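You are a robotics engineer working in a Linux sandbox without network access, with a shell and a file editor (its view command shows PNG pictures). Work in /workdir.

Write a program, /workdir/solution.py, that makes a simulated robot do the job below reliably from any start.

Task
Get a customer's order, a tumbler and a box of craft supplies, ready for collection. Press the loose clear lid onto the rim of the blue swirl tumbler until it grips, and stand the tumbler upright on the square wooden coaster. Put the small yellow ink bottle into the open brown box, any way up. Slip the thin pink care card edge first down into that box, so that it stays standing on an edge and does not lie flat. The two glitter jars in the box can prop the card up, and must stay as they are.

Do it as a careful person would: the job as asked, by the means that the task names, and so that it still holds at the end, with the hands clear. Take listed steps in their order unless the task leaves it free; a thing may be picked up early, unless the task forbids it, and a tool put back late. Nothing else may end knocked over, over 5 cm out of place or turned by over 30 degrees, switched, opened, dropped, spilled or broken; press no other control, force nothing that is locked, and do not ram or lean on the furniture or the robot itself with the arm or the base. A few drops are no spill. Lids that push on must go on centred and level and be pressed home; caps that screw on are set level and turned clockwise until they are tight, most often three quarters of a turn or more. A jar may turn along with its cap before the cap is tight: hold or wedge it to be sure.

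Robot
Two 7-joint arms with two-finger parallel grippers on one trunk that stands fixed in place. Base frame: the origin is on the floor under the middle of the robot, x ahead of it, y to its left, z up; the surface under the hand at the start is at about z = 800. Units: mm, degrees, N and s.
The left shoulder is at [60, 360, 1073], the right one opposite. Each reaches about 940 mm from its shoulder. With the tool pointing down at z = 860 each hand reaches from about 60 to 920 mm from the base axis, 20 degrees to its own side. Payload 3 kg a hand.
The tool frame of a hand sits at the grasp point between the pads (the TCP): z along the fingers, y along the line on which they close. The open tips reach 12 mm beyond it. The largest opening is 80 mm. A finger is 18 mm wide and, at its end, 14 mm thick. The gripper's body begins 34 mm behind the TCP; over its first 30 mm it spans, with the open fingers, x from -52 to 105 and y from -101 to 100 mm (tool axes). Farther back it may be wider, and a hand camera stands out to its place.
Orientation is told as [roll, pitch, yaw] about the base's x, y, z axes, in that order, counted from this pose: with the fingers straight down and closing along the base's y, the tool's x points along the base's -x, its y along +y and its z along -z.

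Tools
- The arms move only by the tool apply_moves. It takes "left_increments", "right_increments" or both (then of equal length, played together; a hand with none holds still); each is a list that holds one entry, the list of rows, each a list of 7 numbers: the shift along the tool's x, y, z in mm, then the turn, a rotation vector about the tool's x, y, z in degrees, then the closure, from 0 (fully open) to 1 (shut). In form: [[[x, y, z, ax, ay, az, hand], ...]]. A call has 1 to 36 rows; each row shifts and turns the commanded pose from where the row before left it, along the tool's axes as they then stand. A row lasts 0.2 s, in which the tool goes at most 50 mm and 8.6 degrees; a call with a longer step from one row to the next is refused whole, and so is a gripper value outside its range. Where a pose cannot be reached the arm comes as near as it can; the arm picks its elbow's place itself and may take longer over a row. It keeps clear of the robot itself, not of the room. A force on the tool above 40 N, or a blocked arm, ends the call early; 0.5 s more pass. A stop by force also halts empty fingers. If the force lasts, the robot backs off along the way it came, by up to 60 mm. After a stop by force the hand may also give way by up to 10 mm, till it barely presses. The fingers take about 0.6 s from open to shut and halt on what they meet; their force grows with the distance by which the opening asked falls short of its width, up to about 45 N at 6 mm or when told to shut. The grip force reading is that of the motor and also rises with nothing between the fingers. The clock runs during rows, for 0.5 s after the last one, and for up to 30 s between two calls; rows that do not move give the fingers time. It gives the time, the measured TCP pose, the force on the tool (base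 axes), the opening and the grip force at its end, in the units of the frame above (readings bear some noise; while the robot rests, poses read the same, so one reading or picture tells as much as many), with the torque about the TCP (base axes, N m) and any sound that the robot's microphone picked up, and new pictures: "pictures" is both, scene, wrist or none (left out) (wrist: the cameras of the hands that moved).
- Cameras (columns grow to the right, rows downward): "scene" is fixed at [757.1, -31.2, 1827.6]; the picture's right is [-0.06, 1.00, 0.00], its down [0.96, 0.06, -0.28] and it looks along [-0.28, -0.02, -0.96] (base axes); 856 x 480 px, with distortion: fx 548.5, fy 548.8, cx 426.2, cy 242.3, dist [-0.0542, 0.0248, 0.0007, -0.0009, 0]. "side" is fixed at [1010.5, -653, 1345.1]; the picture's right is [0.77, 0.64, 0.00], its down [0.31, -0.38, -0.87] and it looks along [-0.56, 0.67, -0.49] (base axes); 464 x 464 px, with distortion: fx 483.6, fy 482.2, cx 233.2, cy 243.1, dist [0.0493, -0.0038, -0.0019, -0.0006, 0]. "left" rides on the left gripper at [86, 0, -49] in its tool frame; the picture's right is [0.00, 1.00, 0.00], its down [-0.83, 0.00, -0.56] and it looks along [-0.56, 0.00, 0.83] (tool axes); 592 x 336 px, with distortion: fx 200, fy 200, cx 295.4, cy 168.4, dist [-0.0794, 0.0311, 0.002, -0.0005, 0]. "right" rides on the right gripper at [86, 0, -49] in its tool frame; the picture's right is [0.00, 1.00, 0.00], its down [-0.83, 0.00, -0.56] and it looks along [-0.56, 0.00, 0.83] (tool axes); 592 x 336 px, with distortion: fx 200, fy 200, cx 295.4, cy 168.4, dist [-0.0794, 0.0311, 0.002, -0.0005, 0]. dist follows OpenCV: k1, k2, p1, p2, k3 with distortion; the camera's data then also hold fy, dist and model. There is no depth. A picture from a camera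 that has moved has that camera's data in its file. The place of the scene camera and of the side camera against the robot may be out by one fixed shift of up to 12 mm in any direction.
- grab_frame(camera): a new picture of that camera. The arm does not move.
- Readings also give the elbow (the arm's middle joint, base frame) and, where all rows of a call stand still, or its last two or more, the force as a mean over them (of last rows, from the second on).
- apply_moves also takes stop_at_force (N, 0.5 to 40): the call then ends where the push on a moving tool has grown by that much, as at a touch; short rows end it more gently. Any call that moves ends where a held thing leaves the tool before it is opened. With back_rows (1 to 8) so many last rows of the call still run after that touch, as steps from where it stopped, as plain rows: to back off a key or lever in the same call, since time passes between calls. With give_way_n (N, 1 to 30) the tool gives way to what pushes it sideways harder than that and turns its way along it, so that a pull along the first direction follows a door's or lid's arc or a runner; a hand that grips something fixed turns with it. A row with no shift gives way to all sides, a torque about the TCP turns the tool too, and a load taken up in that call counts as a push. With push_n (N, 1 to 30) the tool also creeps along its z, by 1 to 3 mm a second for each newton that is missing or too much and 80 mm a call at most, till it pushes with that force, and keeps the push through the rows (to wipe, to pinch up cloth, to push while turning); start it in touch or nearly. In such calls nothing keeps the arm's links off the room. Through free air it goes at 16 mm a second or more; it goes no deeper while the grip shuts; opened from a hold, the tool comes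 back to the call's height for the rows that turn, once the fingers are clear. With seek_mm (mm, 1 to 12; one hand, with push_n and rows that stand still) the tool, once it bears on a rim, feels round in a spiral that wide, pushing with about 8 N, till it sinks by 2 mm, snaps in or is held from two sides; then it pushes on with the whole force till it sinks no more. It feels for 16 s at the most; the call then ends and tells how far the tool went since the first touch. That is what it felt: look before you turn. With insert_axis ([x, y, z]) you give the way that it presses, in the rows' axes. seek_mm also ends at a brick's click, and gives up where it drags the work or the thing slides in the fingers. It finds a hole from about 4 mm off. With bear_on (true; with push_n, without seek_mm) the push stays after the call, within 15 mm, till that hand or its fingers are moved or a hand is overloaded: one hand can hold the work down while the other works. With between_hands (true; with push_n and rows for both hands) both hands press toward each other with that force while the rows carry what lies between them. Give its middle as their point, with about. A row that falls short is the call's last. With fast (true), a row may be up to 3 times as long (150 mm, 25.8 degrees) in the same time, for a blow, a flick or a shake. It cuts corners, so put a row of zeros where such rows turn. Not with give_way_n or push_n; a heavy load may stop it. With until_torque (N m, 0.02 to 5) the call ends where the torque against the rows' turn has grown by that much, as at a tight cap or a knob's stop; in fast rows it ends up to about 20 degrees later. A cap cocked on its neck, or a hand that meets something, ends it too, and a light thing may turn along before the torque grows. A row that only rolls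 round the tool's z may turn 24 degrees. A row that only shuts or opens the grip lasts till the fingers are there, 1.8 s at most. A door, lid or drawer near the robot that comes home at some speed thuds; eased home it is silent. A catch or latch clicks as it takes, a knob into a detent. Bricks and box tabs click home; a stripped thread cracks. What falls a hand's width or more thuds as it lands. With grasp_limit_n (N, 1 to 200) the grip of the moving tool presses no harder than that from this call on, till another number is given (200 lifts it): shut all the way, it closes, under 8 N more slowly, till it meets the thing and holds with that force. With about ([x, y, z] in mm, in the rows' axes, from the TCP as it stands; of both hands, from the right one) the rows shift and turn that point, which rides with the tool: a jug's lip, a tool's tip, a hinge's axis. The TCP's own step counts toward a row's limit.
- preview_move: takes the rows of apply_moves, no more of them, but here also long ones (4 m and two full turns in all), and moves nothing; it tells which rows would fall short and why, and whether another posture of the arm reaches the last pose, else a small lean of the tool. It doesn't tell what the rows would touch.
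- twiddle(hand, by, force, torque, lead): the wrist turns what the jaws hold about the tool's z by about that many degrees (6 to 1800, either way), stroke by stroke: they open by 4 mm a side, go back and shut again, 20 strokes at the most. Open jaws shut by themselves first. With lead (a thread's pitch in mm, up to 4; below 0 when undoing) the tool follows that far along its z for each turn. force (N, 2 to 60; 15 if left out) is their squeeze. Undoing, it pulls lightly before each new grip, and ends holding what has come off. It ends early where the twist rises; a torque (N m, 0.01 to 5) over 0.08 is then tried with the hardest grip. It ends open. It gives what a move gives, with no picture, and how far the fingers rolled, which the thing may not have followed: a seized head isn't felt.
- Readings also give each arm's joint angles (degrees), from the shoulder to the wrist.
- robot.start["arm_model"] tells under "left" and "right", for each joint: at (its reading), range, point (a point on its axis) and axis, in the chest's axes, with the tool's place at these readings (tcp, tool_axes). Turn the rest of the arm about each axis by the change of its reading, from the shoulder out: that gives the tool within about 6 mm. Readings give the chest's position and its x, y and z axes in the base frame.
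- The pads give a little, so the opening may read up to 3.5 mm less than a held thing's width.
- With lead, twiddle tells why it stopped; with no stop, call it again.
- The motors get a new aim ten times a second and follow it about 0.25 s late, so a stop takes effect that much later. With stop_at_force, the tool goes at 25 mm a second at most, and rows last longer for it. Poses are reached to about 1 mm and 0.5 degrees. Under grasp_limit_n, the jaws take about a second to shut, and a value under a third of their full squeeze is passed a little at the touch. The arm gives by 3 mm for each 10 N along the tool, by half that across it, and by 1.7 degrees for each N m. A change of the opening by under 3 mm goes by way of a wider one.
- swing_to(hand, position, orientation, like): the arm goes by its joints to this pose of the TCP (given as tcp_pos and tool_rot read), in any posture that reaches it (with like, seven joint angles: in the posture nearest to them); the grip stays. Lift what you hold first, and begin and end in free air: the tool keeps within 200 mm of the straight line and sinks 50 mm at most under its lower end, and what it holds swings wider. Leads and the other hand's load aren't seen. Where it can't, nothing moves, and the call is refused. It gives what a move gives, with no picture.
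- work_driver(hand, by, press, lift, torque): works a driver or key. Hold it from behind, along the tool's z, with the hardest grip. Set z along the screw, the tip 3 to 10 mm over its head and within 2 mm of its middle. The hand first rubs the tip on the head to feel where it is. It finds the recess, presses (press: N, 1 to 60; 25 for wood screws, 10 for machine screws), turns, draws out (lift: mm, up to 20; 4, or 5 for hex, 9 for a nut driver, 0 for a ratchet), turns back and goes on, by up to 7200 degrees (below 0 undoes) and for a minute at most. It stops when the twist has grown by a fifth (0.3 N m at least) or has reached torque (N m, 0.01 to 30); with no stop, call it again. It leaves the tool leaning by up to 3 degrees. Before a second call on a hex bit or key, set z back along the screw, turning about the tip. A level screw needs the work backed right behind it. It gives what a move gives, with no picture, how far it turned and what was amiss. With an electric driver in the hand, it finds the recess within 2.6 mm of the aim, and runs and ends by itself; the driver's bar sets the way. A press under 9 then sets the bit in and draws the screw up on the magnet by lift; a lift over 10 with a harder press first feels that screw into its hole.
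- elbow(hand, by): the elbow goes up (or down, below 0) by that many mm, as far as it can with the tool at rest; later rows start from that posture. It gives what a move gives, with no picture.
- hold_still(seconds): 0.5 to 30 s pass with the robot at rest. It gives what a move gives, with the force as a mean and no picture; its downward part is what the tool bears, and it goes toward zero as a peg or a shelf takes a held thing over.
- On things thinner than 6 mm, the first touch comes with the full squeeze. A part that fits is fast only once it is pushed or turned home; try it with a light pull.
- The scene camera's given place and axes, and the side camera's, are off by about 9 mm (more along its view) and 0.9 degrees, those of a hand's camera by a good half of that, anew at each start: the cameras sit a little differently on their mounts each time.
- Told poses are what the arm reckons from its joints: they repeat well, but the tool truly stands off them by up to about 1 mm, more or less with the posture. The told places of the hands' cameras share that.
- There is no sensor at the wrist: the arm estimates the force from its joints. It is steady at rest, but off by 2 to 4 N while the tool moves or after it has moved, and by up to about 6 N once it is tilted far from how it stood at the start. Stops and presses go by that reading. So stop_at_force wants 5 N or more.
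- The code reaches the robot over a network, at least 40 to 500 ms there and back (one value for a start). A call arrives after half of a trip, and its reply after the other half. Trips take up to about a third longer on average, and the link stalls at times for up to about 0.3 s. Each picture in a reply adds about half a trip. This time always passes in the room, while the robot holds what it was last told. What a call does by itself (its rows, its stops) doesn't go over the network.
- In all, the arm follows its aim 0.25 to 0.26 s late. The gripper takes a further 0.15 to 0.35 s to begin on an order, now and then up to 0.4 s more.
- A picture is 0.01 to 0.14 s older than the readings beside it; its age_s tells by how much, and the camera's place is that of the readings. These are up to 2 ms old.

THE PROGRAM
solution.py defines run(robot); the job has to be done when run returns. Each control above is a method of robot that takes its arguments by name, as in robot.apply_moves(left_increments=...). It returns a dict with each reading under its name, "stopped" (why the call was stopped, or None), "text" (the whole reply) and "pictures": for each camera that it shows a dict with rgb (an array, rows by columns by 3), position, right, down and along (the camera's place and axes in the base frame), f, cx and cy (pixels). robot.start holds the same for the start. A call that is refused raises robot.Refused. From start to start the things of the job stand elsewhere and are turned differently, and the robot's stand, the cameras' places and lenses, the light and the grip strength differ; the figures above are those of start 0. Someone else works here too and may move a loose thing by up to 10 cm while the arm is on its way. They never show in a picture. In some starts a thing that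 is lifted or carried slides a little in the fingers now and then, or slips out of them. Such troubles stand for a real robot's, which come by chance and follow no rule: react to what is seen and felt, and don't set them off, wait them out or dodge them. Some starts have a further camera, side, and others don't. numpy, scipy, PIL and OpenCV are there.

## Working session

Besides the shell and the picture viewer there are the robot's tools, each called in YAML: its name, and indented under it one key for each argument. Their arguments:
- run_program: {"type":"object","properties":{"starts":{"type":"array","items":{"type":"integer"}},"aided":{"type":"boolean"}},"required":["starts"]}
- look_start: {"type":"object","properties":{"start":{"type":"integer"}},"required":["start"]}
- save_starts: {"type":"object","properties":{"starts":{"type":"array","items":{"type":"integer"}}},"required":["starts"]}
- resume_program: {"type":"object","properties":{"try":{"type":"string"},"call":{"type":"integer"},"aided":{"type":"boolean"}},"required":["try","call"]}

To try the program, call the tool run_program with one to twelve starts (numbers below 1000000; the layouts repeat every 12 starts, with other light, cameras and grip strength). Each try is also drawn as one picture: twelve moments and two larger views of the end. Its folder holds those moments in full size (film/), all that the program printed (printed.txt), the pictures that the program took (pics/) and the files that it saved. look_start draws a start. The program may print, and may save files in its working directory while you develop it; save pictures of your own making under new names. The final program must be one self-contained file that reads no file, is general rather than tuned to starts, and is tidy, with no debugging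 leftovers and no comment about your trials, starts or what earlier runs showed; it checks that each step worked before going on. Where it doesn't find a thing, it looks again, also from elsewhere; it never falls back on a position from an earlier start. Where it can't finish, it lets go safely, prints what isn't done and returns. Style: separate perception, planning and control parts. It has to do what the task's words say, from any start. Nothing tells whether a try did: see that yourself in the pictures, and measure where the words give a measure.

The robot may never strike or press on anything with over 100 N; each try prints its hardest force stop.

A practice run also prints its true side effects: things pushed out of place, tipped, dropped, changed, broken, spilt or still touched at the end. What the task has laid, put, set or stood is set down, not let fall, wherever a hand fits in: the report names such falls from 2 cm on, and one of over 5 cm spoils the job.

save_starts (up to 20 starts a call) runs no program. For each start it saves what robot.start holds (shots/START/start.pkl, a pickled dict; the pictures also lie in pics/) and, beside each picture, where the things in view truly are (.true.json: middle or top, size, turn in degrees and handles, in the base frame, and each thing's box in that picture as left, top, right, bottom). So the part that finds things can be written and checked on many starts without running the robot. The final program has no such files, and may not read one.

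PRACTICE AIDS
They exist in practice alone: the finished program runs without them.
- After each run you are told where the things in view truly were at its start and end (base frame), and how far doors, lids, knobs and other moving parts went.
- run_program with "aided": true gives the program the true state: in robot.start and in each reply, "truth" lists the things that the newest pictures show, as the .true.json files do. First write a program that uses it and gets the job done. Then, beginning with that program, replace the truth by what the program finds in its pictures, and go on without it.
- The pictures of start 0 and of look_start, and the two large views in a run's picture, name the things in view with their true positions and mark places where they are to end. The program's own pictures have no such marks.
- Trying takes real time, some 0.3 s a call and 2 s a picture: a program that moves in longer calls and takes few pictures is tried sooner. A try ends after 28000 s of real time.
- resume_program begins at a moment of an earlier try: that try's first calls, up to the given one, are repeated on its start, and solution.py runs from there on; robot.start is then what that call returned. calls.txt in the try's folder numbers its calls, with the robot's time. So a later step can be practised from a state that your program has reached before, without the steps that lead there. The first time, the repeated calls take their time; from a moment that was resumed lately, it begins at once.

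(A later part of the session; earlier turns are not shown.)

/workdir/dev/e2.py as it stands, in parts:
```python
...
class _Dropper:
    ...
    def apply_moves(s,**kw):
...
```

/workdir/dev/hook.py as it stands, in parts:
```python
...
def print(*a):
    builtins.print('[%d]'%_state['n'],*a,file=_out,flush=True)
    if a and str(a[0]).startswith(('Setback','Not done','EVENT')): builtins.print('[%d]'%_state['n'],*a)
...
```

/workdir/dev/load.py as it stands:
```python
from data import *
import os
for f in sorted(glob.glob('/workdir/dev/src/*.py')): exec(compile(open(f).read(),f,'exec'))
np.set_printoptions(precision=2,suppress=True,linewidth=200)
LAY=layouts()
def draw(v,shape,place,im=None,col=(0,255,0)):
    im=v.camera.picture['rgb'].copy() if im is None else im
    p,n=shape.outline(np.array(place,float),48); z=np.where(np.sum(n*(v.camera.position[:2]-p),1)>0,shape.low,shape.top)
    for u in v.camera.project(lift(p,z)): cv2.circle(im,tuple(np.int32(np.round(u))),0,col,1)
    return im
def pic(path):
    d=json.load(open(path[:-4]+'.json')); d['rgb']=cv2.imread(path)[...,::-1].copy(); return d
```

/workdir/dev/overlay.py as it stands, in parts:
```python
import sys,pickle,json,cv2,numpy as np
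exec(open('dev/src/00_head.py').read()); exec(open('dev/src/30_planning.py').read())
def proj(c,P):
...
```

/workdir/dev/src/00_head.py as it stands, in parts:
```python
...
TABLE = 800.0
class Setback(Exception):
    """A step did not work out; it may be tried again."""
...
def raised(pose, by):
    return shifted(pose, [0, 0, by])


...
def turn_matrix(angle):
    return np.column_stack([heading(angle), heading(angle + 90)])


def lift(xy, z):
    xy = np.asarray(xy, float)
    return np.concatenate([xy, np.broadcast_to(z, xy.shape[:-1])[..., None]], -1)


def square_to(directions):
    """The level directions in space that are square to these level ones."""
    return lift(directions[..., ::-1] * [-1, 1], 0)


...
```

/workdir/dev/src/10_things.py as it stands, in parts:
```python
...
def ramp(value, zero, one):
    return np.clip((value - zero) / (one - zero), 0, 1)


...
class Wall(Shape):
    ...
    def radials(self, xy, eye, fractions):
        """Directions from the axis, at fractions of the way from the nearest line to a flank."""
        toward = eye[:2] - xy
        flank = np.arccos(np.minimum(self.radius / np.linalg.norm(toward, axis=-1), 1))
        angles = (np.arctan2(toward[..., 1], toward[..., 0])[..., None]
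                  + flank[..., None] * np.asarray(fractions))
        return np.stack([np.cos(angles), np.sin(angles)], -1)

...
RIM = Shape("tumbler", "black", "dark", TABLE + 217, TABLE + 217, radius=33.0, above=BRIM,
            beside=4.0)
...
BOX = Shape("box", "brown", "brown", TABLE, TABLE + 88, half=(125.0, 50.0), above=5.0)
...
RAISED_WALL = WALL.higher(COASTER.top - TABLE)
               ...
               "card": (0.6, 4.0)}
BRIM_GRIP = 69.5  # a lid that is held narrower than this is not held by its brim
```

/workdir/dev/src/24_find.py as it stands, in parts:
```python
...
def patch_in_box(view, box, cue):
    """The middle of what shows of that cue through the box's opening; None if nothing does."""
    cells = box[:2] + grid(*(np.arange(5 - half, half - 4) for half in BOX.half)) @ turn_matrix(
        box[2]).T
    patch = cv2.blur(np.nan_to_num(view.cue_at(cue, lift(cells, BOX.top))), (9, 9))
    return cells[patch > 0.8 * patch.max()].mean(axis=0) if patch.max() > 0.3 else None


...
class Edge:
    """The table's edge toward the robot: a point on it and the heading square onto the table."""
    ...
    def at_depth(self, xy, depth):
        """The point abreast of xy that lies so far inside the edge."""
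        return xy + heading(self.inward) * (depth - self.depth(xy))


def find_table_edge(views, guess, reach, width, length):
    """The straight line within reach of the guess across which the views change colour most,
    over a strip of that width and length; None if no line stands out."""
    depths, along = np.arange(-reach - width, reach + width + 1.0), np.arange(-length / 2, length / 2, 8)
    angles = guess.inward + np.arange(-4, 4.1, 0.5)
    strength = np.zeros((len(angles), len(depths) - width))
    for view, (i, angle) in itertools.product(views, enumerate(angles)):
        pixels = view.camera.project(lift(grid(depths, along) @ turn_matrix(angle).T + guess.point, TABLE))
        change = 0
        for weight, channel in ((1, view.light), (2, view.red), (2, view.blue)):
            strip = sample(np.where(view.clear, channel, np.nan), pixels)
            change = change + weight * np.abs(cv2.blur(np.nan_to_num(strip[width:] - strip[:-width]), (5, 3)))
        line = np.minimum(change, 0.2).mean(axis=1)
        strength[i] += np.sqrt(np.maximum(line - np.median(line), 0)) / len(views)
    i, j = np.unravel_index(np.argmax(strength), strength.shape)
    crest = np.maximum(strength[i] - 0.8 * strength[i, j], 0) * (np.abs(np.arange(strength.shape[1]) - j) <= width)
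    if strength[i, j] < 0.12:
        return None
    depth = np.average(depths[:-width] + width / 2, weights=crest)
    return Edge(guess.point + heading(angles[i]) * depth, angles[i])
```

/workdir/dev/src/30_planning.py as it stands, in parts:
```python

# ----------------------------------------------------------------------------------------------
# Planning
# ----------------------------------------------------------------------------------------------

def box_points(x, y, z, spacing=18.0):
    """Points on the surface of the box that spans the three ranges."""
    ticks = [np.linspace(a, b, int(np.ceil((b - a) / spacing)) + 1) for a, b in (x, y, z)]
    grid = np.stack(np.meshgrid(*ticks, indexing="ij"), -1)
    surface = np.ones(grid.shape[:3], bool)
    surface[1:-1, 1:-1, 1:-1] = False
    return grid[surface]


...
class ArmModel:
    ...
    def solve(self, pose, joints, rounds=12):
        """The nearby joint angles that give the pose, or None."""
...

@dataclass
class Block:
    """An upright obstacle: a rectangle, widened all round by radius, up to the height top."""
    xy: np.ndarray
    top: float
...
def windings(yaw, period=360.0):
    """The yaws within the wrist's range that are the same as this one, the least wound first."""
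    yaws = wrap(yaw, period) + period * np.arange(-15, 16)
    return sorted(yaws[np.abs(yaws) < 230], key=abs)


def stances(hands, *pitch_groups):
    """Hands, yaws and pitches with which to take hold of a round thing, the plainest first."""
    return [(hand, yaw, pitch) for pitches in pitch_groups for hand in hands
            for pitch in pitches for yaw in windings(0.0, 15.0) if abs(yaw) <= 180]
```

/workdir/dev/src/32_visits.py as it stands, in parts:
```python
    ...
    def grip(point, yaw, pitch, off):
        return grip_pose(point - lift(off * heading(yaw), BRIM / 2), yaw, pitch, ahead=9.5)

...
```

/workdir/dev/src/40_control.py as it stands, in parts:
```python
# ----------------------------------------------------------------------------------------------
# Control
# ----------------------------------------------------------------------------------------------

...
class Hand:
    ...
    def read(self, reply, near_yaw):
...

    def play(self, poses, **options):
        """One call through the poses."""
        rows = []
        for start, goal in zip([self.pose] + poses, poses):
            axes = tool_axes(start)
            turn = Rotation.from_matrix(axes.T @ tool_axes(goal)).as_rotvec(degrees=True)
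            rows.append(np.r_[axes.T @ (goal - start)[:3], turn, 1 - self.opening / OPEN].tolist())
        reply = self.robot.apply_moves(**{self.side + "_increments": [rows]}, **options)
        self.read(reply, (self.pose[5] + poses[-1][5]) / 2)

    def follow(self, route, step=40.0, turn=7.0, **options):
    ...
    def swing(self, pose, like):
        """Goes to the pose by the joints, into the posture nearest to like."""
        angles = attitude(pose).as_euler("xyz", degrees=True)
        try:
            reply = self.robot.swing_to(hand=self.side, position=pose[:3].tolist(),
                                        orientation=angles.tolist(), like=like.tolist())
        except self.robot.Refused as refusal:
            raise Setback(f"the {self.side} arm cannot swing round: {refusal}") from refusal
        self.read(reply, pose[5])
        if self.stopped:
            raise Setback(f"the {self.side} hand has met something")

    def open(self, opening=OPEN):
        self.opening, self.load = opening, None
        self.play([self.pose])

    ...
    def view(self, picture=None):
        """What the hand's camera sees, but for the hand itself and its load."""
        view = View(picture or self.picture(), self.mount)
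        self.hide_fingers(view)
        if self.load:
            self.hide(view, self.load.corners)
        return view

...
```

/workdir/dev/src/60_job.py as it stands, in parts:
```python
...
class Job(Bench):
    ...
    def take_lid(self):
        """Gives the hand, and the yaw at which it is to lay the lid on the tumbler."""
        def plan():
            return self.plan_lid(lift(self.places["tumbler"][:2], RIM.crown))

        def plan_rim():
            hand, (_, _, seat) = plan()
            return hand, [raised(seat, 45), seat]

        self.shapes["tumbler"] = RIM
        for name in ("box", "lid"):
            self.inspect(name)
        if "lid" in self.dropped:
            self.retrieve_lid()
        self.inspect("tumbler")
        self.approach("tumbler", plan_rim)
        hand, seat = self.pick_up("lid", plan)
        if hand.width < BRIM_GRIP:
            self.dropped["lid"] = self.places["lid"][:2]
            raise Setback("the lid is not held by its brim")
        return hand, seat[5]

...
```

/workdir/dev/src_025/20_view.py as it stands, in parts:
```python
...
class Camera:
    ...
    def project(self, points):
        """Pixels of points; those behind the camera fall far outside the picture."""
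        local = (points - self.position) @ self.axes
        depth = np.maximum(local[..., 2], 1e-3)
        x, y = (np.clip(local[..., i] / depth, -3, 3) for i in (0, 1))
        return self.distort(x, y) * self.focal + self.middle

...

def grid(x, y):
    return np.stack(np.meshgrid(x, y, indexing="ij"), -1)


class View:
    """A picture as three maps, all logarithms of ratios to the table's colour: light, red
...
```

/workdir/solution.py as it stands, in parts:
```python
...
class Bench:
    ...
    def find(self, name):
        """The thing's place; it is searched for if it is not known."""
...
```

```bash
cd /workdir/dev && cp -r src src_035 && awk 'length>100 {print FILENAME":"FNR": "$0}' src/*.py; grep -n "print(" src/*.py; python -m pyflakes --version 2>&1 | head -1; python - <<'E'
import re,glob,ast
s=''.join(open(f).read() for f in sorted(glob.glob('/workdir/dev/src/*.py')))
t=ast.parse(s); names=set()
for n in ast.walk(t):
    if isinstance(n,(ast.FunctionDef,ast.ClassDef)): names.add(n.name)
    if isinstance(n,ast.Name) and isinstance(n.ctx,ast.Store): names.add(n.id)
    if isinstance(n,ast.Attribute) and isinstance(n.ctx,ast.Store): names.add(n.attr)
    if isinstance(n,ast.arg): names.add(n.arg)
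print([n for n in names if len(re.findall(r'\b'+n+r'\b',s))<2])
print([c for c in re.findall(r'^    "(\w+)": lambda',s,re.M) if len(re.findall('"'+c+'"',s))<2])
E
```

```text
src/10_things.py:110:         ring = place[..., None, :2] + self.radius * self.radials(place[..., :2], eye, [-0.5, 0, 0.5])
src/10_things.py:111:         return np.concatenate([lift(ring, z) for z in np.linspace(self.low + 12, self.top - 8, 7)], -2)
src/20_view.py:43:         return self.position[:2] + rays[..., :2] * ((z - self.position[2]) / rays[..., 2])[..., None]
src/20_view.py:70:         grey = found[:, np.hypot(found[1], found[2]) <= max(0.3, np.percentile(np.hypot(found[1], found[2]), 20))]
src/22_fit.py:83:     strong = visible & (slope[rows, best] > 0.1) & (profile[rows, best] - profile[rows, best + 16] > 0.2)
src/22_fit.py:99:             change = np.linalg.solve((system.T * weight) @ system + np.diag([0.01, 0.01, 0.01, 1.0]),
src/24_find.py:25:         score += sign * np.nansum(blue, -1) / np.maximum(np.isfinite(blue).sum(-1), 0.6 * blue.shape[-1])
src/24_find.py:37:     slant = np.linalg.norm(cells - view.camera.position[:2], axis=2) / (view.camera.position[2] - TABLE)
src/24_find.py:38:     expected = 0.12 + 0.3 * ramp(slant, 0.1, 0.6)  # from straight above the cap hides most of the ink
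src/24_find.py:197:     depths, along = np.arange(-reach - width, reach + width + 1.0), np.arange(-length / 2, length / 2, 8)
src/24_find.py:201:         pixels = view.camera.project(lift(grid(depths, along) @ turn_matrix(angle).T + guess.point, TABLE))
src/24_find.py:205:             change = change + weight * np.abs(cv2.blur(np.nan_to_num(strip[width:] - strip[:-width]), (5, 3)))
src/24_find.py:209:     crest = np.maximum(strength[i] - 0.8 * strength[i, j], 0) * (np.abs(np.arange(strength.shape[1]) - j) <= width)
src/32_visits.py:40:     for (hand, yaw, pitch), last in itertools.product(stances(hands, (-20,)), (0, 45, -45, 90, -90)):
src/32_visits.py:183:     yaws = windings(card[2] + 90, 180) if turning else windings(card[2], 180) + windings(card[2], 15)
src/60_job.py:108:             self.edge = find_table_edge([view], Edge(rough.at_depth(xy, 0), rough.inward), 30, 4, 400)
src/60_job.py:334:         self.shapes["tumbler"], self.places["tumbler"] = RAISED_WALL, self.places["coaster"] * [1, 1, 0]
src/24_find.py:158:    print("held card", found.place - middle, found.quality, found.shown)
src/60_job.py:27:                print(f"Setback: {setback}.")
src/60_job.py:109:            print("edge", self.edge)
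src/60_job.py:217:            print("seat", hand.pose - way[-1])
src/60_job.py:226:        print("seated", hand.pose - way[-1], hand.sounds)
src/60_job.py:250:        print("press height", hand.pose[2] - touch[2], hand.sounds)
src/60_job.py:265:            print("pressed", hand.force, hand.sounds)
src/60_job.py:277:        print("tumbler off the coaster's middle", off)
src/60_job.py:289:        print("way free", free)
src/60_job.py:331:        print("stand height", hand.pose[2] - stand[2])
src/60_job.py:399:        print("bottle height", hand.pose[2] - berth[2])
src/60_job.py:428:        print("card at", self.places["card"], "goal", goal, turning)
src/60_job.py:493:            print(f"Not done: {name}.")
src/60_job.py:495:        print("Not done: drawing the hands clear.")
python3.13: No module named pyflakes
['run']
[]
```

```bash
cd /workdir/dev && python - <<'E'
def sub(p,*pairs):
    s=open('src/'+p).read()
    for a,b in pairs:
        assert s.count(a)==1,(p,a,s.count(a))
        s=s.replace(a,b)
    open('src/'+p,'w').write(s)
sub('10_things.py',('''        ring = place[..., None, :2] + self.radius * self.radials(place[..., :2], eye, [-0.5, 0, 0.5])
        return np.concatenate([lift(ring, z) for z in np.linspace(self.low + 12, self.top - 8, 7)], -2)
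''','''        radials = self.radials(place[..., :2], eye, [-0.5, 0, 0.5])
        ring = place[..., None, :2] + self.radius * radials
        heights = np.linspace(self.low + 12, self.top - 8, 7)
        return np.concatenate([lift(ring, z) for z in heights], -2)
'''),('''BRIM_GRIP = 69.5  # a lid that is held narrower than this is not held by its brim
''','''BRIM_GRIP = 69.5  # a lid that is held narrower than this is not held by its brim

'''))
sub('20_view.py',('''        return self.position[:2] + rays[..., :2] * ((z - self.position[2]) / rays[..., 2])[..., None]
''','''        lengths = (z - self.position[2]) / rays[..., 2]
        return self.position[:2] + rays[..., :2] * lengths[..., None]
'''),('''        grey = found[:, np.hypot(found[1], found[2]) <= max(0.3, np.percentile(np.hypot(found[1], found[2]), 20))]
''','''        tint = np.hypot(found[1], found[2])
        grey = found[:, tint <= max(0.3, np.percentile(tint, 20))]
'''))
sub('22_fit.py',('''    strong = visible & (slope[rows, best] > 0.1) & (profile[rows, best] - profile[rows, best + 16] > 0.2)
''','''    drop = profile[rows, best] - profile[rows, best + 16]
    strong = visible & (slope[rows, best] > 0.1) & (drop > 0.2)
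'''),('''            change = np.linalg.solve((system.T * weight) @ system + np.diag([0.01, 0.01, 0.01, 1.0]),
                                     (system.T * weight) @ wanted - [0, 0, 0, swell])
''','''            weighted = system.T * weight
            change = np.linalg.solve(weighted @ system + np.diag([0.01, 0.01, 0.01, 1.0]),
                                     weighted @ wanted - [0, 0, 0, swell])
'''),('''
@dataclass
class Sighting''','''

@dataclass
class Sighting'''))
sub('24_find.py',('''        score += sign * np.nansum(blue, -1) / np.maximum(np.isfinite(blue).sum(-1), 0.6 * blue.shape[-1])
''','''        shown = np.maximum(np.isfinite(blue).sum(-1), 0.6 * blue.shape[-1])
        score += sign * np.nansum(blue, -1) / shown
'''),('''    slant = np.linalg.norm(cells - view.camera.position[:2], axis=2) / (view.camera.position[2] - TABLE)
    expected = 0.12 + 0.3 * ramp(slant, 0.1, 0.6)  # from straight above the cap hides most of the ink
''','''    eye = view.camera.position
    slant = np.linalg.norm(cells - eye[:2], axis=2) / (eye[2] - TABLE)
    expected = 0.12 + 0.3 * ramp(slant, 0.1, 0.6)  # from straight above the cap hides most ink
'''),('''    depths, along = np.arange(-reach - width, reach + width + 1.0), np.arange(-length / 2, length / 2, 8)
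''','''    depths = np.arange(-reach - width, reach + width + 1.0)
    cells = grid(depths, np.arange(-length / 2, length / 2, 8))
'''),('''        pixels = view.camera.project(lift(grid(depths, along) @ turn_matrix(angle).T + guess.point, TABLE))
''','''        pixels = view.camera.project(lift(cells @ turn_matrix(angle).T + guess.point, TABLE))
'''),('''            change = change + weight * np.abs(cv2.blur(np.nan_to_num(strip[width:] - strip[:-width]), (5, 3)))
''','''            across = cv2.blur(np.nan_to_num(strip[width:] - strip[:-width]), (5, 3))
            change = change + weight * np.abs(across)
'''),('''    crest = np.maximum(strength[i] - 0.8 * strength[i, j], 0) * (np.abs(np.arange(strength.shape[1]) - j) <= width)
    if strength[i, j] < 0.12:
        return None
''','''    if strength[i, j] < 0.12:
        return None
    crest = np.maximum(strength[i] - 0.8 * strength[i, j], 0)
    crest *= np.abs(np.arange(len(crest)) - j) <= width
'''),('''    cells = box[:2] + grid(*(np.arange(5 - half, half - 4) for half in BOX.half)) @ turn_matrix(
        box[2]).T
''','''    opening = grid(*(np.arange(5 - half, half - 4) for half in BOX.half))
    cells = box[:2] + opening @ turn_matrix(box[2]).T
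'''))
sub('30_planning.py',('''
# -----------------------------------------------------------------''' + '-'*29 + '''
# Planning''','''

# -----------------------------------------------------------------''' + '-'*29 + '''
# Planning'''),('''    grid = np.stack(np.meshgrid(*ticks, indexing="ij"), -1)
    surface = np.ones(grid.shape[:3], bool)
    surface[1:-1, 1:-1, 1:-1] = False
    return grid[surface]
''','''    points = grid(*ticks)
    surface = np.ones(points.shape[:3], bool)
    surface[1:-1, 1:-1, 1:-1] = False
    return points[surface]
'''))
sub('20_view.py',('''def grid(x, y):
    return np.stack(np.meshgrid(x, y, indexing="ij"), -1)


''',''))
sub('00_head.py',('''def square_to(''','''def grid(*ticks):
    return np.stack(np.meshgrid(*ticks, indexing="ij"), -1)


def square_to('''))
sub('32_visits.py',('''    for (hand, yaw, pitch), last in itertools.product(stances(hands, (-20,)), (0, 45, -45, 90, -90)):
        grasp = grip(top, yaw, pitch, 8)
        yield hand, [raised(grasp, 130), grasp, grip(goal, last, pitch, 8)]
''','''    for hand, yaw, pitch in stances(hands, (-20,)):
        grasp = grip(top, yaw, pitch, 8)
        for last in (0, 45, -45, 90, -90):
            yield hand, [raised(grasp, 130), grasp, grip(goal, last, pitch, 8)]
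'''),('''    yaws = windings(card[2] + 90, 180) if turning else windings(card[2], 180) + windings(card[2], 15)
    for yaw in yaws:
''','''    along, across = windings(card[2] + 90, 180), windings(card[2], 180)
    for yaw in along if turning else across + windings(card[2], 15):
'''))
sub('40_control.py',('''
# -----------------------------------------------------------------''' + '-'*29 + '''
# Control''','''

# -----------------------------------------------------------------''' + '-'*29 + '''
# Control'''),('''        reply = self.robot.apply_moves(**{self.side + "_increments": [rows]}, **options)
        self.read(reply, (self.pose[5] + poses[-1][5]) / 2)
''','''        self.command(self.robot.apply_moves, (self.pose[5] + poses[-1][5]) / 2,
                     **{self.side + "_increments": [rows]}, **options)
'''),('''        try:
            reply = self.robot.swing_to(hand=self.side, position=pose[:3].tolist(),
                                        orientation=angles.tolist(), like=like.tolist())
        except self.robot.Refused as refusal:
            raise Setback(f"the {self.side} arm cannot swing round: {refusal}") from refusal
        self.read(reply, pose[5])
''','''        self.command(self.robot.swing_to, pose[5], hand=self.side, position=pose[:3].tolist(),
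                     orientation=angles.tolist(), like=like.tolist())
'''),('''    def play(self''','''    def command(self, control, near_yaw, **arguments):
        try:
            reply = control(**arguments)
        except self.robot.Refused as refusal:
            raise Setback(f"a move of the {self.side} arm was refused: {refusal}") from refusal
        self.read(reply, near_yaw)

    def play(self'''))
sub('60_job.py',('''            self.edge = find_table_edge([view], Edge(rough.at_depth(xy, 0), rough.inward), 30, 4, 400)
''','''            abreast = Edge(rough.at_depth(xy, 0), rough.inward)
            self.edge = find_table_edge([view], abreast, 30, 4, 400)
'''),('''        self.shapes["tumbler"], self.places["tumbler"] = RAISED_WALL, self.places["coaster"] * [1, 1, 0]
''','''        self.shapes["tumbler"] = RAISED_WALL
        self.places["tumbler"] = self.places["coaster"] * [1, 1, 0]
'''),('''        self.shapes["tumbler"] = RIM
        for name in ("box", "lid"):
''','''        self.shapes["tumbler"] = RIM
        self.find("tumbler")
        for name in ("box", "lid"):
'''))
import re,glob
for f in glob.glob('src/*.py'):
    s=open(f).read()
    s=re.sub(r'^( *print\("(?!Not done).*\))$',r'\1  # DBG',s,flags=re.M)
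    open(f,'w').write(s)
E
cat > build.sh <<'E'
#!/bin/bash
cd /workdir
if [ "$1" = final ]; then cat dev/src/*.py | grep -v '# DBG$' > solution.py; else cat dev/src/*.py dev/hook.py > solution.py; fi
python -m py_compile solution.py && wc -l solution.py; rm -rf __pycache__
E
./build.sh final; awk 'length>100' ../solution.py; python - <<'E'
import re
s=open('/workdir/solution.py').read()
for m in re.finditer(r'(\n+)(def |class |@dataclass|# ----)',s):
    n=len(m.group(1)); prev=s[:m.start()].split('\n')[-1]
    if n!=3 and not prev.startswith(('@','#')): print(n,s[:m.end()].count('\n')+1,prev)
E
cat t_sur.py
```

```text
1962 solution.py
4 350         return sample(self.cue(name), self.camera.project(points))
4 706     return Edge(guess.point + heading(angles[i]) * depth, angles[i])
4 1097         yield hand, [backed(slot, 105), slot]
4 1265             self.hide(view, np.vstack([tip, root]) * [1, sign, 1])
from load import *
import time
bad=[]; R={}
for s,d in starts():
    T=LAY[s%12]; t0=time.time()
    V=[View(d['pictures'][k]) for k in ('left','right','scene')]; line=''
    for shape in (RIM,LID,COASTER,CARD,BOX,CAP):
        A=agreed(V,shape); true=T[shape.name][:2]
        good=[a for a in A if distance(a[1].place[:2],true)<40]; other=[a for a in A if distance(a[1].place[:2],true)>=40]
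        line+=' %s %.2f/%.2f(%2.0f)'%(shape.name[:4],good[0][0] if good else 0,other[0][0] if other else 0,distance(good[0][1].place[:2],true) if good else -1)
        if other and other[0][0]>.3: line+=str(other[0][1].place[:2].round())
    print(s,line,'%.1fs'%(time.time()-t0))
```

```bash
cd /workdir/dev && python - <<'E'
import glob
fs=sorted(glob.glob('src/*.py'))
for i,f in enumerate(fs):
    s=open(f).read().strip('\n')+'\n'
    open(f,'w').write(('\n\n' if i else '')+s)
E
./build.sh final; python t_sur.py | cut -c1-200; ./build.sh
```

```text
1958 solution.py
0  tumb 1.13/0.00(18) lid 1.73/0.00( 6) coas 1.67/0.49( 9)[817. 661.] card 1.95/0.29( 7) box 1.67/0.00( 7) bott 1.95/0.00( 6) 1.5s
1  tumb 1.92/0.00( 8) lid 1.08/0.00( 3) coas 1.78/0.34(18)[728. 711.] card 1.95/0.35( 7)[ 835. -657.] box 1.62/0.00(14) bott 0.28/0.00( 7) 1.4s
2  tumb 1.22/0.00( 4) lid 1.41/0.00(12) coas 1.94/0.46( 7)[775. 656.] card 1.93/0.00( 8) box 1.70/0.00(10) bott 1.30/0.00( 4) 1.4s
3  tumb 1.30/0.00( 7) lid 1.65/0.26( 6) coas 1.69/0.52(11)[768. 606.] card 1.90/0.28(20) box 1.79/0.00( 6) bott 1.49/0.00( 3) 1.4s
4  tumb 0.94/0.00( 3) lid 1.81/0.00( 4) coas 1.95/0.42( 2)[766. 697.] card 1.69/0.41( 7)[ 866. -646.] box 1.56/0.00( 5) bott 0.83/0.00(18) 1.4s
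5  tumb 1.80/0.00( 3) lid 1.61/0.00( 7) coas 1.76/0.17( 3) card 1.95/0.00( 3) box 1.68/0.00( 7) bott 0.72/0.00( 2) 1.4s
6  tumb 1.00/0.00( 2) lid 1.69/0.00( 5) coas 1.27/0.42(30)[767. 672.] card 1.30/0.18( 6) box 1.90/0.00( 7) bott 1.95/0.00( 6) 1.4s
7  tumb 1.30/0.00(15) lid 1.77/0.31(13)[747. 400.] coas 1.43/0.19(14) card 1.94/0.42( 6)[1073.  589.] box 1.59/0.00(12) bott 1.83/0.00( 8) 1.4s
8  tumb 1.09/0.00( 1) lid 1.03/0.21(11) coas 1.88/0.48(20)[767. 673.] card 1.95/0.88(11)[467. 237.] box 1.69/0.00(12) bott 1.95/0.00( 9) 1.4s
9  tumb 0.95/0.00( 9) lid 1.50/0.00( 7) coas 1.32/0.37( 9)[726. 723.] card 1.41/0.61(28)[439. 154.] box 1.93/0.00( 6) bott 0.98/0.00(28) 1.4s
10  tumb 0.98/0.00( 6) lid 1.75/0.00( 7) coas 1.95/0.24(12) card 1.95/0.20(10) box 1.95/0.00(12) bott 1.07/0.00(11) 1.4s
11  tumb 1.51/0.00( 6) lid 1.93/0.18( 2) coas 1.95/0.17( 4) card 1.95/0.00( 2) box 1.95/0.00( 3) bott 0.65/0.00( 2) 1.4s
12  tumb 1.62/0.00( 2) lid 1.64/0.35( 6)[1037.  543.] coas 1.77/0.80( 7)[800. 690.] card 1.95/0.00( 6) box 1.66/0.00( 3) bott 1.30/0.00( 5) 1.4s
13  tumb 1.79/0.00( 2) lid 0.62/0.00( 9) coas 1.78/0.41(11)[716. 703.] card 1.72/0.00( 4) box 1.59/0.00(10) bott 1.30/0.00( 4) 1.4s
14  tumb 1.10/0.00( 6) lid 1.70/0.00( 7) coas 1.95/0.45( 4)[778. 663.] card 1.95/0.00( 5) box 1.95/0.00( 5) bott 1.30/0.00( 5) 1.4s
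15  tumb 0.90/0.00( 1) lid 1.03/0.38( 2)[1025.  500.] coas 1.32/0.33( 7)[771. 620.] card 1.95/0.36( 1)[ 891. -722.] box 1.81/0.00( 2) bott 1.50/0.00( 6) 1.4s
16  tumb 1.23/0.00( 5) lid 1.80/0.00( 9) coas 1.84/0.49( 7)[763. 696.] card 1.95/0.19(10) box 1.93/0.00(10) bott 1.95/0.00(12) 1.4s
17  tumb 0.88/0.00( 8) lid 1.69/0.00( 9) coas 1.33/0.49( 5)[774. 713.] card 1.71/0.00( 7) box 1.70/0.00(10) bott 1.95/0.00( 6) 1.4s
18  tumb 1.62/0.00( 2) lid 1.86/0.17( 6) coas 1.30/0.30(11)[769. 652.] card 1.95/0.16( 4) box 1.91/0.00( 8) bott 1.86/0.00( 7) 1.4s
19  tumb 1.68/0.00( 6) lid 1.75/0.00( 5) coas 1.40/0.18( 7) card 1.93/0.00( 4) box 1.89/0.00( 7) bott 1.30/0.00( 6) 1.5s
2036 solution.py
```

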